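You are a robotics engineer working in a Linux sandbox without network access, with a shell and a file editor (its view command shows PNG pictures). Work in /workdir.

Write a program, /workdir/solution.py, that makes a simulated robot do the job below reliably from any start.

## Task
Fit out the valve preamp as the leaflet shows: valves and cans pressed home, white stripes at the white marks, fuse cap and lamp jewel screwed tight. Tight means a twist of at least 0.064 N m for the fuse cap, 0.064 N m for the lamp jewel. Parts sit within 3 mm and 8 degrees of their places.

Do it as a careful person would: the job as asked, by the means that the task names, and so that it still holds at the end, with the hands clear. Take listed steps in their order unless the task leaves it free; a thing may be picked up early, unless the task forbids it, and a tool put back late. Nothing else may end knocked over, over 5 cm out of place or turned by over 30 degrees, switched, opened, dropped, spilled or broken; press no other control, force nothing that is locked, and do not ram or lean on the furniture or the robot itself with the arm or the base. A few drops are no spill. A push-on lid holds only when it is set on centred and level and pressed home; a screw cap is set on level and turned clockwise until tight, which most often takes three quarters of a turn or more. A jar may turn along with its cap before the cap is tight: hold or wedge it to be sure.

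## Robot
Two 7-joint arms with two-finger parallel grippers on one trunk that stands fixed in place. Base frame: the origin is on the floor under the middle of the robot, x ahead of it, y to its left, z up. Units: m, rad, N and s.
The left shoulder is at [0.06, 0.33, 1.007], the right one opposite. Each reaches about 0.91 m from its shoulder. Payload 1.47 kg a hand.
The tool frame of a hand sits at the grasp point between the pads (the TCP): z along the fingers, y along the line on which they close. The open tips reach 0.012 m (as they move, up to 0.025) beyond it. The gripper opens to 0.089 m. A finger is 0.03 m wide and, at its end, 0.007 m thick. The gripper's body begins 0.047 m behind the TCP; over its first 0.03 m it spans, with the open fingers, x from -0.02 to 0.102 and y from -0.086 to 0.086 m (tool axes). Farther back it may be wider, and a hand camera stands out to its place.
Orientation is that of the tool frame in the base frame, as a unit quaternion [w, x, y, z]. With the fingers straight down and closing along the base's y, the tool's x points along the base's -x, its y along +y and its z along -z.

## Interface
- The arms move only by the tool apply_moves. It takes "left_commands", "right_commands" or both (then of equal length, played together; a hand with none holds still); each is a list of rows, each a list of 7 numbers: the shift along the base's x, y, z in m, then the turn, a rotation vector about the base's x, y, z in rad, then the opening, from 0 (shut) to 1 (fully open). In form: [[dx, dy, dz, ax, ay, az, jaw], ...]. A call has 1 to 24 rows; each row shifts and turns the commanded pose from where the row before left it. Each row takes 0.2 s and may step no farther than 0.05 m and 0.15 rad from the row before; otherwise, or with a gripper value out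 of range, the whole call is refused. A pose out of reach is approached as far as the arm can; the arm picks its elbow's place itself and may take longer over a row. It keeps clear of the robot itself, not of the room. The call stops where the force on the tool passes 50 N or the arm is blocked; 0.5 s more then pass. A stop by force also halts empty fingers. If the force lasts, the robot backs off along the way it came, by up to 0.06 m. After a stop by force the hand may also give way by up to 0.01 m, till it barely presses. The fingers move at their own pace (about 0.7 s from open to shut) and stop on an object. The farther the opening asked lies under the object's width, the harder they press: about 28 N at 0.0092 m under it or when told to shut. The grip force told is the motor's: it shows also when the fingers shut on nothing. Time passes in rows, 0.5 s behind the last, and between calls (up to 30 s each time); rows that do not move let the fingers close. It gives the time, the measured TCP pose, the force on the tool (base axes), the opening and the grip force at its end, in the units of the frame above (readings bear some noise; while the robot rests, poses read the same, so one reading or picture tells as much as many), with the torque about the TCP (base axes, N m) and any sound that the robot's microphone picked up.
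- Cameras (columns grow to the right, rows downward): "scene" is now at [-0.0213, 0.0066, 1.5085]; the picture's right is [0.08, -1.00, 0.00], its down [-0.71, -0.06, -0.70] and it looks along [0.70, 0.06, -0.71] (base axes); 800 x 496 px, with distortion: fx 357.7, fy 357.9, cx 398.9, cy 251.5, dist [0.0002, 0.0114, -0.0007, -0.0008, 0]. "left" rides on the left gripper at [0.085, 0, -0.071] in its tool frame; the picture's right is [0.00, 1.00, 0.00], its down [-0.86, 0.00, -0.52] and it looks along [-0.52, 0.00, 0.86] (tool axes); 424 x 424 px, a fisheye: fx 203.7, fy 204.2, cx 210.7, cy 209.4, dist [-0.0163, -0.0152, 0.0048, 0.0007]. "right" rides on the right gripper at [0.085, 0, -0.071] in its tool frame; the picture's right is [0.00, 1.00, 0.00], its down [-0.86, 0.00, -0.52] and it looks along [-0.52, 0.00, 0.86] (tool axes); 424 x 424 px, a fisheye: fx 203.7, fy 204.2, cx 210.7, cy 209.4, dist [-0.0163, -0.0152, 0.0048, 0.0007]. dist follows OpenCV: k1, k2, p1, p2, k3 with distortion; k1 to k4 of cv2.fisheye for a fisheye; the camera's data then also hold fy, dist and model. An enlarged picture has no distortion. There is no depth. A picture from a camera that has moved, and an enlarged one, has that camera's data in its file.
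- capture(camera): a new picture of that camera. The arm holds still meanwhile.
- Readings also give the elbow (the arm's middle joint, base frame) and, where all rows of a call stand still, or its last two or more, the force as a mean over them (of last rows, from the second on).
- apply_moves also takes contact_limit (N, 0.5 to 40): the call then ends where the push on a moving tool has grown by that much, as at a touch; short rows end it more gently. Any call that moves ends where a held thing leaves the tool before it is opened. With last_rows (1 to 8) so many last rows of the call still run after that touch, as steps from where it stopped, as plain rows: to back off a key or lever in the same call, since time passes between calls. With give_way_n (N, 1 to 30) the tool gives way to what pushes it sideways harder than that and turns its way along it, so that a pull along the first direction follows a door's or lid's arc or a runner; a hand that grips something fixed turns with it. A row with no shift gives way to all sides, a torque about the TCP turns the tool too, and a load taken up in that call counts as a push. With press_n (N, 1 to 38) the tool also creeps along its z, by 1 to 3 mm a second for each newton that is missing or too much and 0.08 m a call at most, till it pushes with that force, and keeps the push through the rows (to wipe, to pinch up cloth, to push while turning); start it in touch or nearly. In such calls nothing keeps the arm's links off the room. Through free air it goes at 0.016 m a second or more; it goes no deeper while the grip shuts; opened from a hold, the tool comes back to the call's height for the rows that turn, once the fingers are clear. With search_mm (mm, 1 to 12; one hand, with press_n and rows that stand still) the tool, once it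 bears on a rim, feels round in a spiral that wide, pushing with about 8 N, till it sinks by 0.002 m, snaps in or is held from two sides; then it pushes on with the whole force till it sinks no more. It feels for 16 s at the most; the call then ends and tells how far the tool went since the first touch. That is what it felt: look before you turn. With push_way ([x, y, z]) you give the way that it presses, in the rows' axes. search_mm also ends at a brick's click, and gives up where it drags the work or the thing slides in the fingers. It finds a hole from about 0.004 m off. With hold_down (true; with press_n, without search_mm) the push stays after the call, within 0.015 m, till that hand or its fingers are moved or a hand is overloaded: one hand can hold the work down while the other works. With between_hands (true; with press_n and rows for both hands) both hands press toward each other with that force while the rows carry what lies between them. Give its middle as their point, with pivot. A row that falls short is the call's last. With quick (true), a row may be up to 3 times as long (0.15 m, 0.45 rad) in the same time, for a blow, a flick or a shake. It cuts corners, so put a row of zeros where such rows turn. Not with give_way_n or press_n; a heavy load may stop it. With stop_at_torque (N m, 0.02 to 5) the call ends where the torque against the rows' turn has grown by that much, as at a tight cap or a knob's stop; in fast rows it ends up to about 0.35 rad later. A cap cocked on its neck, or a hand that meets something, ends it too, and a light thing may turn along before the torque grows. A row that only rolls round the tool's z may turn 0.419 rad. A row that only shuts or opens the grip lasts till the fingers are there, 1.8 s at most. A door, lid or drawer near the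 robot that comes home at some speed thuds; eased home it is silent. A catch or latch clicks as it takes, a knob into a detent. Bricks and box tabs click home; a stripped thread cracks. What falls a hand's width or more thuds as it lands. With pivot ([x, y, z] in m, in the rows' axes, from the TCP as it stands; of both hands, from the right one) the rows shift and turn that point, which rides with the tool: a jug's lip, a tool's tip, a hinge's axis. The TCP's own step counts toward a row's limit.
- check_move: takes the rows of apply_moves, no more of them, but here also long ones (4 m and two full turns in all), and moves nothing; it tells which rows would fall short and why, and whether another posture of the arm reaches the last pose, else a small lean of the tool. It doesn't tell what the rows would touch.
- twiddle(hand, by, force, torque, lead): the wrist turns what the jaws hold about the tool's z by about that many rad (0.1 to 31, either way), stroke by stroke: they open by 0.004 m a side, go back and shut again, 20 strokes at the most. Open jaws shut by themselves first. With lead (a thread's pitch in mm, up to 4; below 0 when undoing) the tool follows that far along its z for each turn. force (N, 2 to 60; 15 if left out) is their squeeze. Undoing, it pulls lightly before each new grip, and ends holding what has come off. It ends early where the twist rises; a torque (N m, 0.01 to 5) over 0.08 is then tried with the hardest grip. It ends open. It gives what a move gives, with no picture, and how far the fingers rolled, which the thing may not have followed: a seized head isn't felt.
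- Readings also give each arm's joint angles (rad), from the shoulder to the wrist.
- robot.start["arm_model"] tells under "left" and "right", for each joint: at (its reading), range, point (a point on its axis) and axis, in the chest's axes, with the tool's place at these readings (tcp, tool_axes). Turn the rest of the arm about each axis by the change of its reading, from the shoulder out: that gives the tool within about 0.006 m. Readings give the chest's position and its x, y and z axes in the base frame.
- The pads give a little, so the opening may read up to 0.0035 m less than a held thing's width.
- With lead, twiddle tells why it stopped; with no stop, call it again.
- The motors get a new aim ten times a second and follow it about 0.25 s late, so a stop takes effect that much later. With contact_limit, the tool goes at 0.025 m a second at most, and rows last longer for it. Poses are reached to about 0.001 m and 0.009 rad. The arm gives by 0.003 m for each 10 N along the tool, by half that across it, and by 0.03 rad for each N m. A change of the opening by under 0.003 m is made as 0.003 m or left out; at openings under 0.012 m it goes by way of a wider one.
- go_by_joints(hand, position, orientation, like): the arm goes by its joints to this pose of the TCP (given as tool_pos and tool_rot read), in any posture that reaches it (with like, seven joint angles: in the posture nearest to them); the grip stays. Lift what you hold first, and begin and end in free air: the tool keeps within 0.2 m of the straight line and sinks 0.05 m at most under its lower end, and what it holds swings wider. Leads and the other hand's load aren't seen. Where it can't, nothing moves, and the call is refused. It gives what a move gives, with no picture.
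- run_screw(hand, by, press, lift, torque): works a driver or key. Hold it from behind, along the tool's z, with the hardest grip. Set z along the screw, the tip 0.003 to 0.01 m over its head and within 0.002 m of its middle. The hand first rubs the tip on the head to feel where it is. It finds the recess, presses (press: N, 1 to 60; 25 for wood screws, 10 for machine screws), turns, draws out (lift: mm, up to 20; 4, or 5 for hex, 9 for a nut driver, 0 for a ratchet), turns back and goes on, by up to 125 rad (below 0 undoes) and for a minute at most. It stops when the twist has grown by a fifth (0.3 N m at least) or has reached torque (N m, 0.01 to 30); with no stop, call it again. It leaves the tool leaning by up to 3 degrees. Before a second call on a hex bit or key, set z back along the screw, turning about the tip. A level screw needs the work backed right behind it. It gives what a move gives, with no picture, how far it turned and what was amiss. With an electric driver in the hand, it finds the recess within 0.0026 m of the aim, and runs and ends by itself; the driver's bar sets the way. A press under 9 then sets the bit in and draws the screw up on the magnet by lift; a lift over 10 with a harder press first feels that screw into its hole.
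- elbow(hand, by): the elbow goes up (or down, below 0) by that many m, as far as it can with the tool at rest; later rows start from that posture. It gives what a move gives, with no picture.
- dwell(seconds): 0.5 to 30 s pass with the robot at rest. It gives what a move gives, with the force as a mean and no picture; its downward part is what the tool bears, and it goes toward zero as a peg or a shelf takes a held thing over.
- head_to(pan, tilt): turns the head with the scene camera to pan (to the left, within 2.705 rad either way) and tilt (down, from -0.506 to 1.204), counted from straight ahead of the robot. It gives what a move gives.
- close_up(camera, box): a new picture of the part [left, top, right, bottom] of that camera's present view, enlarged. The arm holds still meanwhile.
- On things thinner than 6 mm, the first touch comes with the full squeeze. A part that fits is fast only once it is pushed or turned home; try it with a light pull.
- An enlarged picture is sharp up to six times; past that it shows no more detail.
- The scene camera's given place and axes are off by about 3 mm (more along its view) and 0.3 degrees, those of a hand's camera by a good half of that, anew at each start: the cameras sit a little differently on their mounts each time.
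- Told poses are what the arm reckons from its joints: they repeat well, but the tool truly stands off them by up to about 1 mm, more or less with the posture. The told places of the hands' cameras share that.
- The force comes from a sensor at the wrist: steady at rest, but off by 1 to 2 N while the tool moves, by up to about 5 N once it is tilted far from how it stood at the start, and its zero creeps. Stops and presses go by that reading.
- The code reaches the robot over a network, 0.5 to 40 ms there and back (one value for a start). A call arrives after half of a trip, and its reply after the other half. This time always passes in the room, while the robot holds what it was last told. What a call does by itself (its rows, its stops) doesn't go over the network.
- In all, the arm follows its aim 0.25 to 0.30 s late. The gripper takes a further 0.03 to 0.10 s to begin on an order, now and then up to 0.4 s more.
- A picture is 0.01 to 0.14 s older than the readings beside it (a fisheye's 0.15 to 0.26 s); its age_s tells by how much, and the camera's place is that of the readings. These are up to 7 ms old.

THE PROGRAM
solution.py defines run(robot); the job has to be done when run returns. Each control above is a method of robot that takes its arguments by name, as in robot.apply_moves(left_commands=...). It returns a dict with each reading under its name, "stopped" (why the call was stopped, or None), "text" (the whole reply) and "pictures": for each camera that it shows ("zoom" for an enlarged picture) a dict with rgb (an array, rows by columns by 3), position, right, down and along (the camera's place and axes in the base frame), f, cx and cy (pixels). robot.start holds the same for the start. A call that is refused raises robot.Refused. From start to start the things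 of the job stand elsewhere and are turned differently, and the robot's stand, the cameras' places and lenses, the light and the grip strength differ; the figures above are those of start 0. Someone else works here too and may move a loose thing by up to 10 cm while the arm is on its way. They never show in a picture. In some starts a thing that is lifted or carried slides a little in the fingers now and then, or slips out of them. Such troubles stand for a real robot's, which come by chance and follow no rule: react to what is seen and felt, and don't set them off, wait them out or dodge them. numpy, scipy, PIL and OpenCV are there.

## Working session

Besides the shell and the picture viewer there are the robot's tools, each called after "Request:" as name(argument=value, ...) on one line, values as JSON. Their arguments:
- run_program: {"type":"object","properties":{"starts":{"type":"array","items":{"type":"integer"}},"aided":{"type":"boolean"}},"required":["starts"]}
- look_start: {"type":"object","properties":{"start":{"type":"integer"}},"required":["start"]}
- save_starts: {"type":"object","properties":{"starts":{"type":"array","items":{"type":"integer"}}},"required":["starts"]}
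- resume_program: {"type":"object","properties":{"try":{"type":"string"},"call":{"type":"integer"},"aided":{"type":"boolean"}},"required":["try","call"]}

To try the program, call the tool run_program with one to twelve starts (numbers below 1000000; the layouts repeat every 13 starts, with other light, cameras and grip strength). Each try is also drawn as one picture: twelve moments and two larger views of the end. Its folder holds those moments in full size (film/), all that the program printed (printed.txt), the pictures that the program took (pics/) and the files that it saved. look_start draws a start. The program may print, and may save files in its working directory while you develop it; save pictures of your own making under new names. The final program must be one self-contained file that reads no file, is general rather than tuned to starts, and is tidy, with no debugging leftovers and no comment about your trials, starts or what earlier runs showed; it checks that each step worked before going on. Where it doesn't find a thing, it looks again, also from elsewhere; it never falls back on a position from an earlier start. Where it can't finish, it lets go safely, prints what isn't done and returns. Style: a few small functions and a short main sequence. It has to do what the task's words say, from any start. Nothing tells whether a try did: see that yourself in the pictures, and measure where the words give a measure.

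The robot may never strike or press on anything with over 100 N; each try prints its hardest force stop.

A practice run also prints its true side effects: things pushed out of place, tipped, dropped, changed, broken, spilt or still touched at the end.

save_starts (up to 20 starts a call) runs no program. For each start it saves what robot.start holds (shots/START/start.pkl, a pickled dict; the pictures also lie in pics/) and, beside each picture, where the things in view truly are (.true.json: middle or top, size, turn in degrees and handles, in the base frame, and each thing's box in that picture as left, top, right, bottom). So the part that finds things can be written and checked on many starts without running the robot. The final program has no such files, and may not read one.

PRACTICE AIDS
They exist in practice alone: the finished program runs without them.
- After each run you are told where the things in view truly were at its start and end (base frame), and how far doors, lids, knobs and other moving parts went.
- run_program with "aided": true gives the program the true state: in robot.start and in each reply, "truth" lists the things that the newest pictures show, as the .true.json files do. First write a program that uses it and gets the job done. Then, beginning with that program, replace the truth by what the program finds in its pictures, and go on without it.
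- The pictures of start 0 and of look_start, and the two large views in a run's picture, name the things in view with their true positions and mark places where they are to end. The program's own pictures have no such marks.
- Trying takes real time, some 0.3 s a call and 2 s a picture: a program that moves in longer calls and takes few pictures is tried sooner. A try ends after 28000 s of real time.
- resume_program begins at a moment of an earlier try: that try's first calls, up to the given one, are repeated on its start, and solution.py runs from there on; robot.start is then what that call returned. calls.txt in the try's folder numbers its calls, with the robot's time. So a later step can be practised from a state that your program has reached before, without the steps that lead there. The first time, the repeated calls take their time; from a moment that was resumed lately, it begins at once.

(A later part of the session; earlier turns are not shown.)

```bash
cd /workdir; cat src/b_see.py src/b_find.py
```

```text
# ---------------------------------------------------------------- pictures

def project(picture, points):
    """Where points of the room lie in a picture, as columns and rows."""
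    rays = np.asarray(points) - picture['position']
    x, y, z = (rays @ np.asarray(picture[axis]) for axis in ('right', 'down', 'along'))
    if picture.get('model') == 'fisheye':
        side = np.hypot(x, y) + 1e-9
        angle = np.arctan2(side, z)
        z = side / (angle * np.polyval([*picture['dist'][::-1], 1], angle ** 2))
    return np.stack([picture['cx'] + picture['f'] * x / z,
                     picture['cy'] + picture.get('fy', picture['f']) * y / z], axis=-1) - 0.5


def sample(picture, image, points):
    """The values of an image that lies over the picture, at a table of points of the room."""
    return cv2.remap(image, project(picture, points).astype(np.float32), None, cv2.INTER_LINEAR)


def edges(picture):
    """Each pixel's edge, as a vector no longer than 1 at twice the angle of its slope."""
    if 'edges' not in picture:
        light = cv2.GaussianBlur(np.sqrt(picture['rgb'] + np.float32(8)), (0, 0), 1.0)
        twice = ((cv2.Sobel(light, -1, 1, 0) + 1j * cv2.Sobel(light, -1, 0, 1)) ** 2).sum(-1)
        size = np.sqrt(abs(twice)) + 1e-6
        twice /= size * (size + 4)
        picture['edges'] = np.dstack([twice.real, twice.imag]).astype(np.float32)
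    return picture['edges']


def strokes(corners, count=1):
    """A path through corners as short strokes, each given by its two ends."""
    points = np.linspace(corners[:-1], corners[1:], count + 1)
    return np.stack([points[:-1], points[1:]], axis=2).reshape(-1, 2, 3)


def circle(radius, centre, count=48):
    angles = np.linspace(0, 2 * np.pi, count + 1)
    return np.column_stack([np.cos(angles), np.sin(angles), 0 * angles]) * radius + centre


def match(picture, drawing, shifts=np.zeros((1, 3))):
    """How well the picture's edges run along the strokes of a drawing, for each of its shifts."""
    way = np.diff(project(picture, drawing), axis=1)[:, 0] @ [1, 1j]
    twice = -(way / (abs(way) + 1e-9)) ** 2
    seen = sample(picture, edges(picture), drawing.mean(1) + shifts[:, None])
    return (seen[..., 0] * twice.real + seen[..., 1] * twice.imag).mean(1)


def square(reach, step):
    line = np.arange(-reach, reach + step / 2, step)
    return np.array([(x, y, 0) for x in line for y in line])


def locate(picture, draw, guess, reach, thirds=(0.0,)):
    """Fits draw(pose) to the picture, with x and y within reach of the guess and the third value off by thirds.

    Gives the pose and how well it matches.
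    """
    pixel = np.linalg.norm(draw(guess).mean((0, 1)) - picture['position']) / picture['f']
    shifts = square(reach, max(1.5 * pixel, reach / 50))
    scores = np.array([match(picture, draw(guess + third * UP), shifts) for third in thirds])
    third, shift = np.unravel_index(scores.argmax(), scores.shape)
    guess = guess + thirds[third] * UP + shifts[shift]
    steps = np.diag([pixel, pixel, np.ptp(thirds) / len(thirds)])[:min(3, len(thirds) + 1)]
    found = minimize(lambda by: -match(picture, draw(guess + by @ steps))[0], np.zeros(len(steps)),
                     method='Nelder-Mead',
                     options={'initial_simplex': np.eye(len(steps) + 1, len(steps)), 'xatol': 0.03, 'fatol': 1})
    return guess + found.x @ steps, -found.fun


def outline(picture, points, count=64):
    """The strokes along which the picture shows the rim of a convex thing with these points."""
    pixels = project(picture, points)
    hull = cv2.convexHull(pixels.astype(np.float32), returnPoints=False)[:, 0]
    hull = np.r_[hull, hull[0]]
    along = np.r_[0, np.cumsum(np.linalg.norm(np.diff(pixels[hull], axis=0), axis=1))]
    even = np.linspace(0, along[-1], count + 1)
    return strokes(np.column_stack([np.interp(even, along, values) for values in points[hull].T]))


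def close_up(robot, camera, *box):
    return robot.close_up(camera=camera, box=[int(round(edge)) for edge in box])['pictures']['zoom']


def photo(hand, point, size):
    """An enlarged picture from the hand's camera, about size wide at point."""
    hand.rest()
    first, position = hand.robot.start['pictures'][hand.side], hand.pos + hand.rot.apply(hand.mount)
    turn = hand.rot * hand.first_rot.inv()
    camera = dict(first, position=position, **{axis: turn.apply(first[axis]) for axis in ('right', 'down', 'along')})
    half = min(first['f'] * np.arctan2(size / 2, np.linalg.norm(point - position)), 150)
    column, row = np.clip(project(camera, point), half, len(first['rgb']) - half)
    picture = close_up(hand.robot, hand.side, column - half, row - half, column + half, row + half)
    return dict(picture, position=position)


# ---------------------------------------------------------------- finding things

CELL = 0.002
GRID = np.stack(np.meshgrid(np.arange(0.36, 1.12, CELL), np.arange(-0.50, 0.56, CELL), [0.0], indexing='ij'), -1)[:, :, 0]
WORK_AREA = (abs(GRID[..., 0] - 0.71) < 0.24) & (abs(GRID[..., 1] - 0.06) < 0.42)
PREAMP = ((-0.150, -0.074, TABLE), (0.150, 0.0855, DECK))
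KNOBS = ((0.040, -0.090, TABLE), (0.135, -0.074, 0.789))
TRANSFORMER = ((0.048, 0.003, DECK), (0.137, 0.077, 0.862))
LEAFLET = ((-0.250, 0.130, TABLE), (0.250, 0.250, 1.02))
HOLDER = ((-0.060, -0.088, TABLE), (0.060, 0.088, HOLDER_TOP))
PAINTS = {'green': (158, 22, 0.18), 'wood': (29, 11, 0.33), 'red': (0, 14, 0.55), 'yellow': (48, 12, 0.58),
          'blue': (218, 17, 0.55), 'any': (0, 181, 0.24)}  # hue, its spread, least saturation


def corners(box):
    return np.array([(x[0], y[1], z[2]) for z in box for x, y in zip([*box, *box[::-1]], sorted(box * 2))])


def lathe(circles, foot):
    return np.vstack([circle(radius / 1000, foot + z / 1000 * UP) for radius, z in circles])


def rings(circles, foot=0.0):
    """Strokes along level circles; one with a third number has so many corners."""
    return np.vstack([strokes(circle(radius / 1000, z / 1000 * UP, *sides), 48 // max(sides, default=48))
                      for radius, z, *sides in circles]) + foot


def painted(picture, paint):
    """Where a picture of the table shows a paint. The bare table counts as white."""
    if 'hsv' not in picture:
        rgb = cv2.GaussianBlur(picture['rgb'].astype(np.float32), (0, 0), 0.8)
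        seen = sample(picture, rgb, GRID + TABLE * UP)[WORK_AREA & (GRID[..., 0] < 0.72)]
        picture['hsv'] = cv2.cvtColor(rgb / np.median(seen[seen.min(1) > 0], axis=0), cv2.COLOR_RGB2HSV)
    hue, saturation, light = picture['hsv'].transpose(2, 0, 1)
    if paint == 'black':
        return np.float32((light < 0.42) & (saturation < 0.35))
    middle, spread, least = PAINTS[paint]
    return np.float32((abs((hue - middle + 180) % 360 - 180) < spread) & (saturation > least) & (light > 0.15))


def find_box(picture, paint, box, level, details=np.zeros((0, 2, 3))):
    """The pose of a painted box whose front is toward the robot, or None."""
    plan = sample(picture, painted(picture, paint), GRID[::2, ::2] + level * UP)
    near, best = square(0.2, 2 * CELL), (0.4, None)
    for yaw in np.radians(range(-160, -19, 3)):
        local = placed((0, 0, -yaw), near)[:, :2]
        beyond = np.maximum(box[0][:2] - local, local - box[1][:2]).max(1).reshape(101, 101)
        inside, round_it = beyond < 0, abs(beyond - 0.012) < 0.01
        scores = cv2.filter2D(plan, -1, inside / inside.sum() - round_it / round_it.sum()) * WORK_AREA[::2, ::2]
        if scores.max() > best[0]:
            best = scores.max(), GRID[::2, ::2].reshape(-1, 3)[scores.argmax()] + yaw * UP
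    return None if best[1] is None else fit_box(picture, box, best[1], details)


def fit_box(picture, box, guess, details):
    top = np.vstack([strokes(corners(box)[[4, 5, 6, 7, 4]], 24), details])
    pose, score = locate(picture, lambda at: np.vstack([placed(at, top), outline(picture, placed(at, corners(box)))]),
                         guess, 0.016, np.radians(np.linspace(-5, 5, 11)))
    return pose if score > 0.2 else None


def figure(picture, part, foot):
    """The strokes that the picture should show of a part that stands at foot."""
    return np.vstack([outline(picture, lathe(part.kind.profile, foot)), rings(part.kind.rings, foot)])


def fit_part(picture, part, guess, reach):
    """The foot of a part that stands within reach of guess, or None."""
    drawing = figure(picture, part, guess) - guess
    foot, score = locate(picture, lambda at: drawing + at, guess, reach)
    return foot if score > part.kind.sure else None


def find_part(picture, part, taken):
    """The foot of a loose part, found by its paint where the picture is not taken by known things; or None."""
    feet = GRID[WORK_AREA & (sample(picture, taken, GRID + TABLE * UP) == 0)] + TABLE * UP
    ends, radius = ((0.020, 0.023), 0.008) if part.kind is JEWEL else ((0, part.height), part.width / 2)
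    low, high = (project(picture, feet + z * UP) @ [[1], [1j]] for z in ends)
    size = radius * picture['f'] / ((feet - picture['position']) @ picture['along'])[:, None]
    around = np.exp(1j * np.linspace(0, 2 * np.pi, 20, endpoint=False))

    def share(along, out):
        at = low + (high - low) * along + size * np.exp(1j * np.angle(high - low)) * out
        return ndimage.map_coordinates(painted(picture, part.paint), [at.imag, at.real], order=1).mean(1)

    scores = share(np.linspace(0, 1, 20), 0.6 * around ** 7) - share(np.clip(0.5 + around.real, 0, 1), 1.5 * around)
    return fit_part(picture, part, feet[scores.argmax()], 0.01) if scores.max() > 0.45 else None


def cover(picture, taken, points):
    """Marks the part of the picture that a convex thing with these points takes."""
    hull = cv2.convexHull(np.rint(project(picture, points)).astype(np.int32))
    cv2.fillConvexPoly(taken, hull, 1)
    cv2.polylines(taken, [hull], True, 1, 7)


def strangers(picture, taken):
    """The greatest height that coloured things, other than the known ones, can have on each cell of the table."""
    strange = cv2.morphologyEx(painted(picture, 'any') * (1 - taken), cv2.MORPH_OPEN, np.ones((5, 5)))
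    solid, tops = GRID[..., 0] > 0.48, np.zeros(GRID.shape[:2])
    for z in np.arange(TABLE + 0.002, 0.88, 0.004):
        solid &= sample(picture, strange, GRID + z * UP) > 0.5
        tops[solid] = z + 0.004
    return ndimage.grey_opening(tops, 9)


def find_stripe(picture, foot):
    """The way that the white stripe on an octal valve's base faces, or None."""
    toward = np.arctan2(*(picture['position'] - foot)[1::-1])
    angles = toward + np.radians(np.arange(-90, 91))
    band = np.array([[foot + 0.017 * heading(a) + z * UP for a in angles] for z in np.linspace(0.017, 0.028, 9)])
    light = np.log(np.median(sample(picture, picture['rgb'].min(2).astype(np.float32), band), axis=0) + 10)
    mean = ndimage.uniform_filter1d(light, 11)
    ridge = (mean - np.maximum(np.roll(mean, 14), np.roll(mean, -14)))[20:-20]
    peak = ridge.argmax()
    if ridge.max() < 0.5:
        return None
    near = slice(peak + 8, peak + 33)
    return np.average(angles[near], weights=light[near] > light[near].max() - ridge.max() / 2)


class Bench:
    """The two hands, and where the things of the job stand."""

    def __init__(self, robot):
        self.robot, self.parts = robot, kit()
        self.hands = Hand(robot, 'left'), Hand(robot, 'right')
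        self.scene_offset = np.zeros(3)
        self.amp = self.holder = self.others = None

    def views(self):
        """Pictures of the table: from the head, and then from the hands at several places."""
        for hand in self.hands:
            hand.park()
        box = project(self.robot.start['pictures']['scene'], corners(((0.47, -0.36, TABLE), (0.95, 0.48, 0.86))))
        picture = close_up(self.robot, 'scene', *box.min(0), *box.max(0))
        yield dict(picture, position=picture['position'] + self.scene_offset)
        for hand, x, y in zip(self.hands[::-1] * 2, (0.5, 0.5, 0.62, 0.62), (-0.05, 0.1, -0.2, 0.25)):
            hand.travel(np.array([x, y, 1.05]), tool_frame(0, np.radians(30)))
            yield photo(hand, np.array([x + 0.15, y, TABLE]), 0.55)
            hand.park()

    def survey(self):
        """Finds everything anew, in as many views as it takes."""
        self.amp = self.holder = self.others = None
        for part in self.parts:
            part.foot = None
        for picture in self.views():
            if self.amp is None:
                self.amp = find_box(picture, 'green', PREAMP, DECK, self.seats())
            if self.holder is None:
                self.holder = find_box(picture, 'wood', HOLDER, HOLDER_TOP - 0.01)
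            if self.amp is not None and self.holder is not None and self.find_parts(picture):
                return
        if self.amp is None or self.holder is None:
            raise Trouble('the preamp or the valve holder is not to be seen')

    def seats(self):
        """The strokes of the preamp's empty seats."""
        return np.vstack([rings(part.kind.marks[:2], [*part.seat, DECK])[::3] for part in self.parts
                          if not part.fitted and part.kind is not CAN])

    def boxes(self):
        return [placed(self.amp, corners(box)) for box in (PREAMP, KNOBS, TRANSFORMER)] + [
            placed(self.holder, corners(HOLDER))]

    def find_parts(self, picture):
        """Tells whether all parts have a known place now."""
        taken = np.zeros(picture['rgb'].shape[:2], np.float32)
        for box in self.boxes():
            cover(picture, taken, box)
        for part in sorted(self.parts, key=lambda part: bool(part.paint) and not part.fitted):
            if part.fitted:
                part.foot = self.home(part)
            elif part.foot is None:
                part.foot = placed(self.holder, part.slot) if part.slot else find_part(picture, part, taken)
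            if part.foot is not None:
                cover(picture, taken, lathe(part.kind.profile, part.foot))
        if self.others is None:
            self.others = strangers(picture, taken)
        return all(part.foot is not None for part in self.parts)

    def home(self, part):
        return placed(self.amp, [*part.seat, part.kind.home])

    def align(self):
        """Brings the head's camera into line with the left hand's, by a look at the preamp from both."""
        self.survey()
        hand, middle = self.hands[0], np.r_[self.amp[:2], DECK]
        hand.travel(middle + [-0.1, 0.02, 0.19], tool_frame(hand.bearing(middle), np.radians(35)))
        near = fit_box(photo(hand, middle, 0.36), PREAMP, self.amp, self.seats())
        if near is not None:
            self.scene_offset = (near - self.amp) * [1, 1, 0]


def spot(hand, part, reach):
    """Measures with the hand's camera where a part stands. Gives the picture."""
    picture = photo(hand, part.foot + UP * part.height / 2, 0.04 + 0.7 * part.height + 2 * reach)
    foot = fit_part(picture, part, part.foot, reach)
    if foot is None:
        raise Trouble('it is not where it should be')
    part.foot = foot
    return picture


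def spot_seat(bench, hand, part):
    """Measures the part's seat with the hand's camera, and corrects the preamp's place by it."""
    drawing = placed((0, 0, bench.amp[2] + np.pi / 2), rings(part.kind.marks))
    guess = placed(bench.amp, [*part.seat, DECK])
    seat, score = locate(photo(hand, drawing.mean((0, 1)) + guess, 0.07), lambda at: drawing + at, guess, 0.01)
    if score < 0.35:
        raise Trouble('its seat is not where it should be')
    bench.amp = bench.amp + seat - guess


def spot_held(hand, part):
    """How far the top of the held part is off its place between the fingers."""
    guess = hand.pos - tcp_at(part, np.zeros(3), hand.rot)
    drawing = rings(part.kind.rings)
    foot, score = locate(photo(hand, guess + part.height * UP, 0.06), lambda at: drawing + at, guess, 0.008)
    return foot - guess if score > part.kind.sure else None


def camera_mount(hand):
    """Where the hand's camera truly sits, in the tool's axes, as the open fingers in its first picture show."""
    mount, half = np.array([0.085, 0.0, -0.0707]), FULL_OPENING / 2
    pad = strokes(np.array([[0.0127, 0, 0.0102], [-0.0135, 0, 0.0102], [-0.0135, 0, -0.016]]), 12)
    back = strokes(np.array([[0.0147, 0.0088, -0.018], [0.0147, 0.0068, 0.0107], [0.0147, 0.002, 0.0107]]), 8)
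    finger = np.vstack([pad, back]) + [0, half, 0]
    drawing = np.vstack([finger, finger * [1, -1, 1]]) @ hand.rot.as_matrix().T
    picture = dict(hand.robot.start['pictures'][hand.side], position=hand.rot.apply(mount))
    shift, score = locate(picture, lambda at: drawing + at, np.zeros(3), 0.006, np.linspace(-0.008, 0.008, 9))
    return mount - hand.rot.inv().apply(shift) if score > 0.55 else mount
```

```bash
cd /workdir; cat src/c_plan.py src/d_job.py
```

```text
# ---------------------------------------------------------------- room to work

PLAY = 0.012  # by how much the open pads are wider than the part
LEVELS = np.arange(TABLE, 0.93, 0.003)


def cells(points):
    index = np.rint((np.asarray(points) - GRID[0, 0])[..., :2] / CELL).astype(int)
    return np.clip(index, 0, np.array(GRID.shape[:2]) - 1)


def skyline(bench, without):
    """The height of what stands on each cell of the table."""
    tops = np.where(GRID[..., 1] > WALL_Y, 2.0, bench.others)
    solids = [box - 0.004 * UP for box in bench.boxes()] + [placed(bench.amp, corners(LEAFLET))]
    solids += [circle(part.width / 2, part.foot + (part.height + 0.004) * UP) for part in bench.parts
               if part is not without and part.foot is not None and not (part.fitted and part.seat == without.seat)]
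    for points in solids:
        ground = cv2.convexHull(cells(points)[:, ::-1].astype(np.int32))
        tops = np.maximum(tops, cv2.fillConvexPoly(np.zeros(tops.shape, np.uint8), ground, 1) * points[:, 2].max())
    return tops


def gripper_points(opening):
    """Points on the outside of the fingers, their links, the gripper's body and the camera."""
    half, knuckle = opening / 2, 0.05 + 0.4 * opening

    def slab(depth, *outline):
        line = np.vstack([np.linspace(a, b, 7) for a, b in zip(outline, outline[1:])])
        return [(x, side * y, z) for x in np.linspace(-depth, depth, 5) for y, z in line for side in (-1, 1)]

    camera = [(x, y, z) for x in (0.04, 0.07, 0.102) for y in (-0.02, 0, 0.02) for z in (-0.05, -0.09)]
    return np.array(slab(0.015, (half, 0.025), (half + 0.007, 0.025), (half + 0.013, -0.015))
                    + slab(0.009, (half + 0.018, -0.015), (knuckle, -0.037), (knuckle, -0.06))
                    + slab(0.020, (0, -0.047), (0.05, -0.047))
                    + slab(0.040, (0, -0.085), (0.05, -0.085), (0.05, -0.2)) + camera)


class Room:
    """Tells how far the gripper stays from everything but one part."""

    def __init__(self, bench, part):
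        self.part, self.tops = part, skyline(bench, part)
        self.gaps = np.array([cv2.distanceTransform((self.tops < z).astype(np.uint8), cv2.DIST_L2, 5)
                              for z in LEVELS]) * CELL
        self.points = gripper_points(part.width + PLAY)

    def margins(self, hand, foot, rot):
        """The clearance and the spare reach with the hand on the part at foot."""
        tcp = tcp_at(self.part, foot, rot)
        points = rot.apply(self.points) + tcp
        level = np.clip(np.searchsorted(LEVELS, points[:, 2]) - 1, 0, len(LEVELS) - 1)
        wrist = tcp - 0.247 * rot.apply(UP)
        gap = min(self.gaps[(level, *cells(points).T)].min(), WALL_Y - 0.12 - wrist[1])
        lift = max(self.part.kind.rim + 0.01 - foot[2], 0.03)
        return gap, min(hand.spare_reach(tcp + z * UP, rot) for z in (0, lift))

    def risks(self, hand, foot, tilt):
        """Azimuths, and for each a risk that is 1 where the gripper touches or the arm is at full stretch."""
        azimuths = hand.bearing(foot) + np.radians(np.arange(-100, 101, 5))
        gap, reach = np.array([self.margins(hand, foot, tool_frame(a, tilt)) for a in azimuths]).T
        return azimuths, np.exp(-gap / 0.0025) + np.exp(-reach / 0.008)

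    def best(self, hand, foot, tilt):
        """The cost and the azimuth of the best way to come at foot."""
        azimuths, risks = self.risks(hand, foot, tilt)
        costs = np.where(risks < 1, risks, np.inf) + 0.08 * (azimuths - hand.bearing(foot)) ** 2
        return costs.min(), azimuths[costs.argmin()]

    def sweep(self, hand, foot, tilt, most):
        """The ends of a range of azimuths at foot that is safe, and as wide as can be up to most."""
        azimuths, risks = self.risks(hand, foot, tilt)
        costs = risks + 0.02 * (azimuths - hand.bearing(foot)) ** 2
        for steps in range(round(most / np.radians(5)), 1, -1):
            worst = np.lib.stride_tricks.sliding_window_view(costs, steps + 1).max(1)
            if worst.min() < max(0.15, 1.5 * costs.min()):
                break
        return azimuths[worst.argmin()], azimuths[worst.argmin() + steps]

    def over(self, a, b):
        """A height that clears everything near the line from a to b."""
        lane = cv2.line(np.zeros(self.tops.shape, np.uint8), *(tuple(map(int, cells(p)[::-1])) for p in (a, b)),
                        1, int(0.14 / CELL))
        tops = self.tops[lane > 0]
        return max(tops[tops < 1].max(), DECK) + 0.015


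def choose_grip(room, hands, start, goal):
    """The hand, the tilt and the two azimuths that leave the most room at both ends."""
    part, options = room.part, []
    usual = 'left' if part.kind in (RECTIFIER, OUTPUT, SMALL) else 'right'
    for hand in hands:
        for tilt in np.radians(range(20, 66, 5) if part.kind.pad == PAD_MIDDLE else range(20, 46, 5)):
            (first, pick), (second, place) = room.best(hand, start, tilt), room.best(hand, goal, tilt)
            cost = first + second + 0.4 * (tilt - np.radians(30)) ** 2 + 0.3 * (hand.side != usual)
            options.append((cost, hand, tilt, pick, place))
    cost, *grip = min(options, key=lambda option: option[0])
    if np.isinf(cost):
        raise Trouble('there is no room to take it')
    return grip


# ---------------------------------------------------------------- handling

def carry(hand, room, pos, rot, hanging=0.03):
    """Up and across to over pos, with the lowest point that hangs under the TCP clear of everything."""
    level = room.over(hand.pos, pos) + hanging
    if hand.pos[2] < level - 0.002:
        hand.go(hand.rows((level - hand.pos[2]) * UP))
    hand.travel(np.r_[pos[:2], max(level, pos[2])], rot)


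def holds(hand, part):
    return hand.jaw == 0 and abs(hand.width + 0.0008 - part.width) < min(0.004, part.width / 3)


def take(hand, room, rot):
    """Comes down on the part, measuring it on the way, and shuts the fingers on it."""
    part = room.part
    over = (part.height - part.kind.hold + 0.04) * UP
    carry(hand, room, tcp_at(part, part.foot, rot) + over, rot)
    hand.go(hand.rows(tcp_at(part, part.foot, rot) + over - hand.pos))
    spot(hand, part, 0.01)
    hand.go(hand.rows(tcp_at(part, part.foot, rot) + over - 0.005 * UP - hand.pos))
    for _ in range(2):
        if not hand.shift(tcp_at(part, part.foot, rot) - hand.pos, contact_limit=6):
            break
    else:
        raise Trouble('the fingers met something on their way down')
    spot(hand, part, 0.004)
    hand.go(hand.rows(tcp_at(part, part.foot, rot) - hand.pos) + hand.rows() + hand.jaw_row(0))
    if not holds(hand, part):
        raise Trouble('the fingers did not get it')


def let_go(hand, part):
    """Opens and draws back till the fingers are over the part."""
    rise = part.height - part.kind.hold + 0.03
    hand.play(hand.jaw_row(part.width + PLAY) + hand.rows(hand.rot.apply([0, 0, -0.02]) + rise * UP))


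def turn_in_place(hand, room, angle):
    """Turns an octal valve where it stands, lifting it a little for each stroke."""
    part = room.part
    tilt = next((t for t in np.radians([0, 15]) if room.best(hand, part.foot, t)[0] < 0.5), np.radians(30))
    low, high = room.sweep(hand, part.foot, tilt, abs(angle) + 0.2)
    strokes = int(abs(angle) / (high - low)) + 1
    stroke = angle / strokes * UP
    take(hand, room, tool_frame((low + high - stroke[2]) / 2, tilt))
    for count in range(strokes):
        rows = hand.jaw_row(part.width + PLAY) + hand.rows(turn=-stroke) + hand.jaw_row(0) if count else []
        hand.go(rows + hand.rows(0.002 * UP) + hand.rows(turn=stroke) + hand.rows(-0.002 * UP))
    let_go(hand, part)


def face_mark(bench, hand, room, turn):
    """Turns an octal valve till a carry with about this turn brings its stripe to the mark. Gives the true turn."""
    part, mark = room.part, bench.amp[2] - np.pi / 2
    view = np.clip(wrap(mark - turn + np.pi), hand.bearing(part.foot), hand.bearing(part.foot) + 0.7)
    for _ in range(6):
        carry(hand, room, part.foot + 0.14 * UP - 0.15 * heading(view), tool_frame(view, np.radians(35)))
        stripe = find_stripe(spot(hand, part, 0.01), part.foot)
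        missing = np.radians(100) if stripe is None else wrap(mark - stripe - turn)
        if abs(missing) < np.radians(5):
            return turn + missing
        turn_in_place(hand, room, missing)
    raise Trouble('its stripe does not come round')


def pick_up(bench, room):
    """Takes the part in the way that leaves the most room. Gives the hand and how it must be turned at the seat."""
    part = room.part
    hand, tilt, pick, place = choose_grip(room, bench.hands, part.foot, bench.home(part))
    for other in bench.hands:
        if other is not hand:
            other.park()
    hand.play(hand.jaw_row(part.width + PLAY))
    if part.keyed:
        place = pick + face_mark(bench, hand, room, place - pick)
    take(hand, room, tool_frame(pick, tilt))
    return hand, tool_frame(place, tilt)


def bring(bench, hand, room, rot):
    """Carries the held part to just over its seat."""
    part = room.part
    hanging, rise = hand.pos[2] - part.foot[2], (part.kind.rim - part.kind.home) * UP
    hand.go(hand.rows(0.02 * UP, step=0.011))
    behind = 0.045 * heading(rot.as_euler('ZYX')[0])
    carry(hand, room, tcp_at(part, bench.home(part), rot) + rise + 0.012 * UP - behind, rot, hanging)
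    spot_seat(bench, hand, part)
    off = spot_held(hand, part)
    if not holds(hand, part) or off is None or np.linalg.norm(off) > 0.003:
        raise Trouble('it has slid in the fingers')
    pos = tcp_at(part, bench.home(part), hand.rot) + rise
    hand.go(hand.rows((pos - hand.pos) * [1, 1, 0]) + hand.rows((pos[2] + 0.005 - hand.pos[2]) * UP))
    hand.go(hand.rows(pos + 0.002 * UP - hand.pos) + hand.rows() * 2)


def press(hand, free, limit, floor):
    """Pushes straight down, giving way sideways, till something snaps in or the force or the floor is reached."""
    lead = np.zeros(2)
    for _ in range(40):
        force = hand.force - free
        if 'snap' in hand.reply['text'] or force[2] > limit or hand.pos[2] < floor:
            break
        aside = np.clip(0.00025 * force[:2], -0.0015, 0.0015)
        lead += 0.35 * aside * (force[2] > 3)
        hand.shift(np.r_[aside + lead, -0.002 if force[2] < 4 else -0.003])
    relax(hand, free)


def relax(hand, free):
    """Gives way till the hand bears next to nothing."""
    for _ in range(6):
        force = hand.force - free
        if np.linalg.norm(force) < 2.5:
            break
        hand.shift(np.clip(force * [0.00025, 0.00025, 0.0009], -0.016, 0.016))


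def plug(hand, part, home):
    """Presses a valve or a can home, and tries it with a light pull."""
    free = hand.force
    if part.kind is CAN:
        hand.shift((home + 0.005 - hand.pos[2]) * UP, contact_limit=4)
    press(hand, free, 36, home - 0.004)
    for _ in range(5):
        hand.shift(0.0008 * UP)
        if (hand.force - free)[2] < -3:
            return relax(hand, free)
    raise Trouble('it does not hold in its seat')


def drop_in(hand, home):
    """Lowers the fuse into its holder, as far as the fingers can follow."""
    press(hand, hand.force, 4, home + 0.005)
    if hand.pos[2] > home + 0.009:
        raise Trouble('it does not go into its holder')


def screw(bench, hand, room, home):
    """Sets the cap or the jewel on its thread and turns it, stroke by stroke, till a new grip turns it no more."""
    part, free = room.part, hand.force
    hand.shift((home + 0.006 - hand.pos[2]) * UP, contact_limit=3)
    press(hand, free, 3, home - 0.004)
    low, high = room.sweep(hand, bench.home(part), np.arccos(-hand.rot.apply(UP)[2]), np.radians(70))
    total = 0
    for count in range(80):
        before = hand.azimuth
        stopped = hand.play(hand.rows(-0.002 * UP) + hand.rows(turn=min(low - before, 0) * UP, swing=0.09),
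                            pivot=hand.rot.apply(part.kind.pad).tolist(), stop_at_torque=TIGHT)
        turned = before - hand.azimuth
        total += turned
        if stopped and count and turned < np.radians(25) or total > 1.5 * THREAD or not holds(hand, part):
            break
        rows = ([] if stopped else hand.rows(0.002 * UP)) + hand.jaw_row(part.width + PLAY)
        hand.go(rows + hand.rows(turn=(high - hand.azimuth) * UP) + hand.jaw_row(0),
                pivot=hand.rot.apply(part.kind.pad).tolist())
    if not (stopped and holds(hand, part) and total > 0.7 * THREAD):
        raise Trouble('it does not run down its thread and get tight')


def put_back(hand, room, pos, rot):
    """Sets the held part down where it was taken."""
    carry(hand, room, pos, rot, pos[2] - room.part.foot[2])
    hand.go(hand.rows(pos + 0.02 * UP - hand.pos))
    hand.shift(pos - hand.pos, contact_limit=5)
    let_go(hand, room.part)


def fit(bench, part):
    """One try at a part, from finding it to seeing it in its place."""
    bench.survey()
    if part.foot is None:
        raise Trouble('it is not to be seen')
    room = Room(bench, part)
    hand, rot = pick_up(bench, room)
    taken = hand.pos, hand.rot
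    try:
        bring(bench, hand, room, rot)
        home = tcp_at(part, bench.home(part), rot)[2]
        if part.kind is FUSE:
            drop_in(hand, home)
        elif part.kind in (JEWEL, CAP):
            screw(bench, hand, room, home)
        else:
            plug(hand, part, home)
    except Trouble:
        if holds(hand, part):
            put_back(hand, room, *taken)
        raise
    let_go(hand, part)
    part.foot = bench.home(part)
    spot(hand, part, 0.003)
    part.fitted = True


def withdraw(bench):
    """Opens the fingers a little and lifts the hands off the work."""
    for hand in bench.hands:
        if not hand.parked:
            hand.rest()
            hand.play(hand.jaw_row(hand.width + PLAY) + hand.rows(max(0.97 - hand.pos[2], 0) * UP))


def run(robot):
    bench = Bench(robot)
    for hand in bench.hands:
        roll = hand.reply[hand.side + '_joint angles'][6]
        hand.play(hand.rows(turn=-np.sign(roll) * hand.sign * np.pi * UP, swing=0.4))
    bench.align()
    for part in bench.parts:
        for _ in range(3):
            try:
                fit(bench, part)
                break
            except Trouble as trouble:
                print(f'{part.name}: {trouble}')
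                withdraw(bench)
    for hand in bench.hands:
        hand.park()
    print('Not done:', [part.name for part in bench.parts if not part.fitted])
```

```bash
cd /workdir; cat dev/env.py dev/view.py dev/debug.py dev/an.py dev/l.sh dev/mk.sh; ls runs; ls runs/023*start10* | head -30
```

```text
import sys; sys.path.insert(0,'/workdir/dev')
exec(''.join(open(f'/workdir/src/{n}.py').read() for n in ('a_base','b_see','b_find')))
from sh import *
from lay import *
np.set_printoptions(precision=2,suppress=True,linewidth=200)
def draw(p,D,K=2,col=(0,255,0),gain=1.6,im=None):
    if im is None: im=cv2.resize(np.clip(p['rgb']*gain,0,255).astype(np.uint8),None,fx=K,fy=K,interpolation=cv2.INTER_CUBIC)
    for a,b in (project(p,D)+.5)*K-.5:
        cv2.line(im,tuple((a*16).astype(int)),tuple(((a+(b-a)*.5)*16).astype(int)),col,1,cv2.LINE_AA,4)
    return im
PARTS={p.name:p for p in kit()}
TN={'rectifier':'rectifier valve','valve V1':'small valve','valve V2':'small valve','valve V3':'small valve','red can':'shield can','blue can':'shield can','yellow can':'shield can'}
def true_foot(s):
    T=[t for t in s['truth'] if t['name']==TN.get(s['part'],s['part'])]
    if not T: return None,None
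    p=s['picture']; c=np.array(p['rgb'].shape[1::-1])/2
    t=min(T,key=lambda t:np.linalg.norm(project(p,t['centre'])-c))
    return np.array([*t['centre'][:2],t['foot_top_z'][0]]),t
import sys; sys.path.insert(0,'/workdir/dev')
from sh import *
run,labels,cols,cell=sys.argv[1],sys.argv[2].split(','),int(sys.argv[3]),int(sys.argv[4])
ims=[];n=[]
for r in run.split(','):
  for s in shots(r,labels):
    if len(sys.argv)>5 and not any(k in (s.get('part') or '') for k in sys.argv[5].split(',')): continue
    ims.append(s['picture']['rgb']); n.append(f"{r[-2:]} {s['n']} {s['label']} {s.get('part')}")
sheet(ims,cols,cell,n)


# ======== development logging (not part of the final program)
import pickle as _pickle, functools as _ft, traceback as _tb
np.set_printoptions(precision=4, suppress=True, linewidth=200)
_D = {'truth': None, 'stack': [], 'part': None, 'bench': None, 'clock': 0}
_print = print
def _log(*a):
    with open('log.txt', 'a') as f:
        _print('%6.1f' % _D['clock'], *a, file=f)
def print(*a):
    _log('!!', *a); _print(*a)
def _mm(v): return None if v is None else np.round(1000 * np.asarray(v), 1)
_TN = {'rectifier': 'rectifier valve', 'valve V1': 'small valve', 'valve V2': 'small valve', 'valve V3': 'small valve',
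       'red can': 'shield can', 'blue can': 'shield can', 'yellow can': 'shield can'}
def _true(name, near):
    T = [t for t in _D['truth'] or [] if t['name'] == _TN.get(name, name)]
    return min(T, key=lambda t: np.linalg.norm(np.array(t['centre'][:2]) - near[:2])) if T else None
def _vs(part, foot):
    t = _true(part.name, foot)
    return '' if t is None else 'TRUE-is %s tilt %s yaw %s' % (_mm(np.r_[t['centre'][:2], t['foot_top_z'][0]] - foot), t['tilt'], t['yaw'])

class _Robot:
    def __init__(self, robot): self._r, self.start, self.Refused, self.n = robot, robot.start, robot.Refused, 0
    def __getattr__(self, name):
        def call(**k):
            try:
                r = getattr(self._r, name)(**k)
            except self.Refused as e:
                _log('   REFUSED', name, str(e)[:150]); raise
            self.n += 1
            _D['clock'] = r.get('clock', _D['clock'])
            if r.get('truth'): _D['truth'] = r['truth']
            if name == 'close_up':
                _D['zoom'] = r['pictures']['zoom']
                if k['camera'] == 'scene': _keep(_D['zoom'])
            side = k.get('hand') or ('left' if 'left_commands' in k else 'right')
            if r.get('stopped'): _log('   STOP', '/'.join(_D['stack'][-2:]), r['stopped'][:70], r[side + '_tool_pos'], r[side + '_ft_force'], r[side + '_moment'], r[side + '_width'])
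            for line in r['text'].split('\n'):
                if any(w in line for w in ('snap', 'thud', 'crack', 'click', 'clink', 'heard', 'sound')): _log('   SOUND', line[:120])
            if name == 'go_by_joints' and np.abs(np.array(k['like']) - r[side + '_joint angles']).max() > 0.15:
                _log('   UNLIKE', np.round(k['like'], 2), r[side + '_joint angles'])
            if name == 'apply_moves' and _D['stack'][-1:] and _D['stack'][-1] in ('press', 'relax', 'plug', 'screw'):
                h = _D['hand']
                _log('      ', _D['stack'][-1], 'z %.1f' % (1000 * r[side + '_tool_pos'][2]), np.round(r[side + '_ft_force'], 1), 'Mz', r[side + '_moment'][2], 'w', r[side + '_width'],
                     'az %.0f' % np.degrees(Rotation.from_quat(np.roll(r[side + '_tool_rot'], -1)).as_euler('ZYX')[0]))
            return r
        return call

def _keep(picture, hand=None):
    small = {k: v for k, v in picture.items() if k not in ('edges', 'hsv')}
    small['rgb'] = cv2.imencode('.png', picture['rgb'])[1]
    reply = {'truth': _D['truth']}
    if hand: reply.update(side=hand.side, pos=hand.pos, rot=hand.rot.as_quat(), width=hand.width)
    b = _D['bench']
    with open('shots.pkl', 'ab') as f:
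        _pickle.dump(dict(label='/'.join([x for x in _D['stack'] if x != 'photo'][-2:]), picture=small, reply=reply, part=_D['part'] and _D['part'].name, clock=_D['clock'],
                          foot=_D['part'] and _D['part'].foot, amp=b and b.amp, offset=b and b.scene_offset), f)

def _wrap(name, after=None, before=None, owner=None):
    old = getattr(owner, name) if owner else globals()[name]
    def new(*a, **k):
        if before: before(*a, **k)
        _D['stack'].append(name)
        try:
            r = old(*a, **k)
            if after: after(r, *a, **k)
        finally:
            _D['stack'].pop()
        return r
    setattr(owner, name, new) if owner else globals().__setitem__(name, new)

def _fit_before(bench, part):
    _D['part'], _D['bench'] = part, bench; _log('==', part.name, 'call', bench.robot.n)
def _grip_after(r, *a):
    _D['hand'] = r[0]; _log('  grip', r[0].side, np.degrees(r[1:]).round())
def _held_after(r, hand, part):
    g = hand.pos - tcp_at(part, np.zeros(3), hand.rot); t = _true(part.name, g); z = Rotation.from_rotvec(-hand.azimuth * UP)
    _log('  held', None if r is None else _mm(z.apply(r)), 'score %.2f' % _D['score'], 'w', hand.width,
         t and ('TRUE', _mm(z.apply(np.r_[t['centre'][:2], t['foot_top_z'][0]] - g)), 'tilt', t['tilt'], 'yaw-amp', round(t['yaw'] - np.degrees(_D['bench'].amp[2]))))
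def _stripe_after(r, picture, foot):
    t = _true(_D['part'].name, foot); _log('  stripe', r and round(np.degrees(wrap(r)), 1), t and ('TRUE', round(np.degrees(wrap(np.radians(t['yaw'] - 90))))))
def _survey_after(r, b):
    _log('  survey amp', b.amp, 'holder', b.holder, [(p.name.split()[0], None if p.foot is None else _mm(p.foot[:2]).round().tolist()) for p in b.parts if p.paint and not p.fitted])
_wrap('photo', lambda r, hand, *a: _keep(r, hand))
_wrap('locate', lambda r, *a: _D.update(score=r[1], moved=r[0] - a[2]))
_wrap('fit_part', lambda r, pic, part, g, reach: 'find_part' in _D['stack'] or _log('  ', _D['stack'][-3], 'fit', 'score %.2f' % _D['score'], _mm(_D['moved'][:2]), _vs(part, g if r is None else r)))
_wrap('camera_mount', lambda r, h: _log('mount', _mm(r), _D['score']))
_wrap('spot_seat', lambda r, *a: _log('  seat score %.2f' % _D['score'], _mm(_D['moved'][:2])))
_wrap('spot_held', _held_after); _wrap('find_stripe', _stripe_after)
_wrap('fit', None, _fit_before); _wrap('choose_grip', _grip_after)
_wrap('sweep', lambda r, *a: _log('  sweep', np.degrees(r).round(), 'tilt', round(np.degrees(a[3]))), owner=Room)
_wrap('survey', _survey_after, owner=Bench); _wrap('align', lambda r, b: _log('align', _mm(b.scene_offset), _D['score']), owner=Bench)
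for _n in ('spot', 'take', 'face_mark', 'turn_in_place', 'bring', 'press', 'relax', 'plug', 'screw', 'drop_in', 'let_go', 'put_back', 'find_part', 'carry'): _wrap(_n)
_run = run
def run(robot):
    try:
        _run(_Robot(robot))
    except Exception:
        _log(_tb.format_exc()); raise
    _log('END')
import sys,glob,re
for d in sorted(glob.glob(f'/workdir/runs/{sys.argv[1]}*')):
    print('#####',d.split('/')[-1]); part=''; low=[]
    for l in open(d+'/log.txt'):
        l=re.sub(r' +',' ',l.rstrip()).replace('; the commanded pose is now the measured one','').replace('the torque grew by the amount asked','TORQUE').replace('array','')
        if ' == ' in l: part=l.split('== ')[1]; continue
        show=any(k in l for k in('!!','REFUSED','Error','Traceback','File "')) or ('SOUND' in l and 'heard: snap' not in l) or ('STOP' in l and 'TORQUE' not in l)
        if 'Not done: []' in l: show=False
        m=re.search(r'score ([\d.-]+)',l)
        if m and float(m[1])<.4: low.append(f"{part.split(' call')[0]}:{l.split()[1]}:{m[1]}")
        m=re.search(r'held \[ ?([\d.-]+) ([\d.-]+)',l)
        if m and (abs(float(m[1]))>1.2 or abs(float(m[2]))>1.2) or 'held None' in l: show=True
        m=re.search(r"held .*'TRUE', \(\[ ?([\d.-]+) ?, ([\d.-]+) ?, ([\d.-]+) ?\]\), 'tilt', (\d+), 'yaw-amp', (-?\d+)",l)
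        if m and (max(abs(float(m[k])) for k in(1,2,3))>1.6 or int(m[4])>1 or (part[:4] in('rect','outp') and abs(int(m[5]))>2)): show=True
        m=re.search(r'fit fit .*tilt (\d+)',l)
        if m and int(m[1])>2: show=True
        m=re.search(r'seat score [\d.]+ \[ ?([\d.-]+) ([\d.-]+)',l)
        if m and max(abs(float(m[1])),abs(float(m[2])))>4: show=True
        if show: print(f'[{part}]',l[:190])
    if low: print('low:',*low)
#!/bin/bash
# l.sh run [all]
d=$(ls -d /workdir/runs/$1* | tail -1)
if [ -z "$2" ]; then grep -v -E "^ *[0-9.]+ {5,}(press|relax|plug|screw)" $d/log.txt; else cat $d/log.txt; fi | sed "s/; the commanded pose is now the measured one//; s/ (right hand)//; s/ (left hand)//; s/the torque grew by the amount asked/TORQUE/; s/  */ /g" | cut -c1-170
#!/bin/bash
cd /workdir; cat src/a_base.py src/b_see.py src/b_find.py src/c_plan.py src/d_job.py > tmp/final.py; cat tmp/final.py dev/debug.py $@ > solution.py; python3 -c "import solution"; date
002_start1
003_start1
004_start1
005_start1
006_start1
007_start1
008_start1
009_start1
010_start1
011_start1
012_start1
013_start1
014_start1
015_start1
016_start1
017_start0
018_start0
019_start2
019_start3
019_start4
019_start5
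020_start4
022_start6
023_start10
023_start11
023_start12
023_start7
023_start8
023_start9
calls.txt
film
film.png
log.txt
pics
printed.txt
shots.pkl
solution.py
```

```bash
cd /workdir; dev/l.sh 023_start10 | cut -c1-220 | head -90
```

```text
 0.0 mount [ 84.7 -0.9 -70.9] 0.7936081477393276
 0.0 mount [ 85. 1.1 -72.6] 0.7366322101910494
 7.7 survey amp [ 0.8353 -0.0313 -1.4354] holder [ 0.6464 0.3039 -1.618 ] [('red', [554.0, -39.0]), ('yellow', [640.0, -208.0]), ('blue', [627.0, 21.0]), ('lamp', [575.0,
 14.8 align [ 5.8 -4.1 -0. ] 0.555288317528336
 14.8 == rectifier call 9
 18.9 survey amp [ 0.8412 -0.0352 -1.4357] holder [ 0.6524 0.2998 -1.6185] [('red', [560.0, -43.0]), ('yellow', [646.0, -212.0]), ('blue', [632.0, 17.0]), ('lamp', [581.0
 18.9 grip left [ 55. 9. -22.]
 27.4 UNLIKE [ 1.13 -0.02 -0.76 2.28 -0.68 0.68 1.35] [0.873, -0.016, -0.496, 2.272, -0.661, 0.674, 1.34]
 31.8 face_mark fit score 0.46 [-1.1 0.9] TRUE-is [-0.5 1.2 0. ] tilt 0 yaw -143.0
 31.8 stripe None ('TRUE', 127)
 31.8 sweep [-106. -46.] tilt 0
 40.8 take fit score 0.51 [-0.5 1. ] TRUE-is [-0. 0.2 0. ] tilt 0 yaw -143.0
 45.7 take fit score 0.48 [0.1 0.5] TRUE-is [-0.1 -0.3 0. ] tilt 0 yaw -143.0
 64.1 face_mark fit score 0.46 [ 1.5 -1.7] TRUE-is [-1.6 1.4 0. ] tilt 0 yaw -42.0
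 64.1 stripe -133.0 ('TRUE', -132)
 64.1 sweep [-76. -56.] tilt 0
 72.3 take fit score 0.51 [-1.4 1. ] TRUE-is [-0.2 0.4 0. ] tilt 0 yaw -42.0
 77.2 take fit score 0.45 [-0.3 0.5] TRUE-is [ 0.1 -0.1 0. ] tilt 0 yaw -42.0
 90.0 face_mark fit score 0.46 [ 1.3 -1.7] TRUE-is [-1.2 1.6 0. ] tilt 0 yaw -50.0
 90.0 stripe -139.4 ('TRUE', -140)
 94.7 take fit score 0.55 [-0.8 -0.4] TRUE-is [-0.4 1.9 0. ] tilt 0 yaw -50.0
 99.6 take fit score 0.56 [ 0.1 -0. ] TRUE-is [-0.5 1.9 0. ] tilt 0 yaw -50.0
 105.5 UNLIKE [ 0.6 0.63 -0.36 1.82 0.05 -0.22 0.22] [0.621, 0.644, -0.429, 1.813, -0.124, -0.218, 0.405]
 113.1 UNLIKE [ 0.79 0.58 -0.64 2.01 0.01 -0.27 0.39] [0.749, 0.567, -0.552, 2.005, 0.211, -0.274, 0.19]
 119.4 !! rectifier: its seat is not where it should be
 122.2 == rectifier call 94
 135.5 survey amp [ 0.8412 -0.0353 -1.4351] holder [ 0.6526 0.3 -1.6178] [('red', [560.0, -43.0]), ('yellow', [646.0, -212.0]), ('blue', [632.0, 17.0]), ('lamp', [581.0, 
 135.5 grip left [ 55. 9. -22.]
 142.9 UNLIKE [ 1.13 -0.02 -0.75 2.28 -0.68 0.68 1.35] [0.867, -0.017, -0.49, 2.272, -0.665, 0.679, 1.344]
 147.6 face_mark fit score 0.45 [-0.4 1.1] TRUE-is [-1.4 1.8 0. ] tilt 0 yaw -49.0
 147.6 stripe -139.9 ('TRUE', -139)
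 152.9 take fit score 0.56 [-0.8 -0.7] TRUE-is [-0.6 2.5 0. ] tilt 0 yaw -49.0
 158.0 take fit score 0.58 [0. 0.4] TRUE-is [-0.6 2.1 0. ] tilt 0 yaw -49.0
 164.0 UNLIKE [ 0.61 0.64 -0.38 1.82 0.06 -0.21 0.22] [0.63, 0.642, -0.435, 1.817, -0.101, -0.216, 0.393]
 176.9 !! rectifier: its seat is not where it should be
 179.7 == rectifier call 140
 192.7 survey amp [ 0.8412 -0.0353 -1.4359] holder [ 0.6526 0.3002 -1.621 ] [('red', [560.0, -43.0]), ('yellow', [646.0, -212.0]), ('blue', [632.0, 17.0]), ('lamp', [581.
 192.7 grip left [ 55. 9. -22.]
 200.1 UNLIKE [ 1.13 -0.02 -0.75 2.28 -0.68 0.68 1.35] [0.867, -0.017, -0.49, 2.276, -0.665, 0.675, 1.344]
 204.5 face_mark fit score 0.45 [-1. 2.2] TRUE-is [-0.8 1.7 0. ] tilt 0 yaw -49.0
 204.5 stripe -139.4 ('TRUE', -139)
 209.8 take fit score 0.55 [-0.3 -0.7] TRUE-is [-0.4 2.4 0. ] tilt 0 yaw -49.0
 214.7 take fit score 0.57 [-0.4 0.2] TRUE-is [-0. 2.2 0. ] tilt 0 yaw -49.0
 222.1 UNLIKE [ 0.6 0.63 -0.37 1.82 0.05 -0.22 0.22] [0.602, 0.635, -0.412, 1.817, -0.136, -0.215, 0.405]
 235.2 !! rectifier: its seat is not where it should be
 238.8 == output valve call 188
 247.2 survey amp [ 0.8412 -0.0353 -1.4353] holder [ 0.6525 0.3002 -1.616 ] [('red', [560.0, -43.0]), ('yellow', [646.0, -212.0]), ('blue', [632.0, 17.0]), ('lamp', [581.
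 247.2 grip left [ 45. -10. -18.]
 257.1 face_mark fit score 0.45 [-0.6 1. ] TRUE-is [-1.5 1.7 0. ] tilt 0 yaw -38.0
 257.1 stripe -129.1 ('TRUE', -128)
 257.1 sweep [25. 70.] tilt 0
 263.0 take fit score 0.49 [-0.7 -0.1] TRUE-is [-0.7 1.8 0. ] tilt 0 yaw -38.0
 268.3 take fit score 0.39 [-0.4 -0.9] TRUE-is [-0.4 2.7 0. ] tilt 0 yaw -38.0
 279.4 face_mark fit score 0.46 [ 2.4 -0.4] TRUE-is [-1.7 2.2 0. ] tilt 0 yaw -72.0
 279.4 stripe -162.2 ('TRUE', -162)
 286.7 take fit score 0.51 [-1.1 0.4] TRUE-is [-0.7 1.7 0. ] tilt 0 yaw -72.0
 289.6 STOP fit/take stopped in row 1: the arm was blocked (forearm on somethin [0.7134, 0.3202, 0.8775] [0.2, 0.6, -0.7] [-0.08, -0.01, -0.1] 0.0564
 291.6 STOP fit/take stopped in row 1: the arm was blocked (forearm on somethin [0.7145, 0.3049, 0.8768] [0.3, 0.4, -0.8] [-0.08, -0.02, -0.1] 0.0564
 291.6 !! output valve: the fingers met something on their way down
 295.1 == output valve call 233
 300.1 survey amp [ 0.8413 -0.0352 -1.4354] holder [ 0.6525 0.3 -1.6174] [('red', [560.0, -43.0]), ('yellow', [646.0, -212.0]), ('blue', [632.0, 17.0]), ('lamp', [581.0, 
 300.1 grip left [ 50. -10. -18.]
 309.8 face_mark fit score 0.45 [0.5 0.4] TRUE-is [-1.6 1.6 0. ] tilt 0 yaw -72.0
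 309.8 stripe -162.2 ('TRUE', -162)
 314.9 STOP take/carry stopped: the arm was blocked (forearm on something outside [0.7014, 0.313, 0.8898] [0.5, 0.4, -0.6] [-0.06, 0.0, -0.1] 0.0564
 314.9 UNLIKE [-0.43 0.48 0.39 2.14 -0.22 -0.3 -0.09] [-0.243, 0.433, 0.208, 2.178, -0.288, -0.297, 0.075]
 314.9 !! output valve: stopped: the arm was blocked (forearm on something outside)
 317.8 STOP stopped in row 5: the arm was blocked; the commanded pose [0.7014, 0.3109, 0.9617] [0.3, 0.3, -0.5] [-0.06, 0.01, -0.1] 0.0683
 317.8 == output valve call 250
 318.9 STOP fit/survey stopped in row 2: the arm was blocked; the commanded pose [0.6737, 0.3122, 0.9826] [0.4, 0.3, -0.7] [-0.05, 0.0, -0.09] 0.0683
 328.4 survey amp [ 0.8413 -0.0352 -1.4358] holder [ 0.6523 0.2998 -1.6157] [('red', [560.0, -43.0]), ('yellow', [646.0, -212.0]), ('blue', [632.0, 17.0]), ('lamp', [581.
 328.4 grip left [ 50. -10. -18.]
 339.4 face_mark fit score 0.45 [0.4 0. ] TRUE-is [-1.3 2. 0. ] tilt 0 yaw -72.0
 339.4 stripe -162.3 ('TRUE', -162)
 344.6 STOP take/carry stopped: the arm was blocked (forearm on something outside [0.6997, 0.3122, 0.8877] [0.4, 0.8, -0.4] [-0.09, 0.04, -0.13] 0.0564
 344.6 UNLIKE [-0.43 0.48 0.39 2.14 -0.22 -0.3 -0.09] [-0.248, 0.433, 0.218, 2.185, -0.269, -0.295, 0.058]
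 344.6 !! output valve: stopped: the arm was blocked (forearm on something outside)
 347.3 == valve V3 call 272
 354.0 survey amp [ 0.8412 -0.0352 -1.4353] holder [ 0.6524 0.3 -1.6181] [('red', [560.0, -43.0]), ('yellow', [646.0, -212.0]), ('blue', [632.0, 17.0]), ('lamp', [581.0, 
 354.0 grip left [ 40. -1. -26.]
 362.5 take fit score 0.52 [-1.3 0.9] TRUE-is [-0.4 1.9 0. ] tilt 0 yaw -93.0
 367.0 take fit score 0.63 [-0.2 -0.4] TRUE-is [-0.2 2.4 0. ] tilt 0 yaw -93.0
 373.7 seat score 0.73 [-0.5 -0.3]
 373.7 held [-0.3 -0. 0. ] score 0.88 w 0.0207 ('TRUE', array([-0.6, 1.1, -0.8]), 'tilt', 0, 'yaw-amp', -35)
 384.7 SOUND heard: snap
 395.7 fit fit score 0.54 [0.9 0.3] TRUE-is [-0.1 1.9 0. ] tilt 1 yaw -117.0
 395.7 == valve V2 call 320
 400.5 survey amp [ 0.8412 -0.0352 -1.4349] holder [ 0.6524 0.2998 -1.6161] [('red', [560.0, -43.0]), ('yellow', [646.0, -212.0]), ('blue', [632.0, 17.0]), ('lamp', [581.
 400.5 grip left [ 35. 1. -23.]
 408.6 take fit score 0.34 [-1.4 1.3] TRUE-is [0.3 1.1 0. ] tilt 0 yaw -93.0
```

```bash
cd /workdir; python3 dev/view.py 023_start10,023_start11,023_start12 bring/spot_seat 4 300 rectifier,yellow,red; cat dev/sh.py
```

```text
import pickle,cv2,numpy as np
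def shots(run,label=None):
    out=[]
    with open(f'/workdir/runs/{run}/shots.pkl','rb') as f:
        while True:
            try: s=pickle.load(f)
            except EOFError: break
            out+= s if isinstance(s,list) else [s]
    for i,s in enumerate(out): s['n']=i; s['run']=run; s['truth']=s['reply'].get('truth') or []
    out=[s for s in out if label is None or s['label'] in label]
    for s in out: s['picture']['rgb']=cv2.imdecode(s['picture']['rgb'],1)
    return out
def sheet(ims,cols,cell,names=None,out='/workdir/tmp/m.png'):
    o=[]
    for k,im in enumerate(ims):
        s=cell/max(im.shape[:2]); im=cv2.resize(np.ascontiguousarray(im[...,::-1]),None,fx=s,fy=s,interpolation=cv2.INTER_AREA if s<1 else cv2.INTER_CUBIC)
        if names: cv2.putText(im,names[k],(3,13),0,0.42,(0,255,255),1)
        o.append(im)
    H=max(i.shape[0] for i in o); o=[cv2.copyMakeBorder(i,0,H-i.shape[0],0,cell-i.shape[1],0) for i in o]
    while len(o)%cols: o.append(np.zeros_like(o[0]))
    cv2.imwrite(out,np.vstack([np.hstack(o[i:i+cols]) for i in range(0,len(o),cols)]))
```

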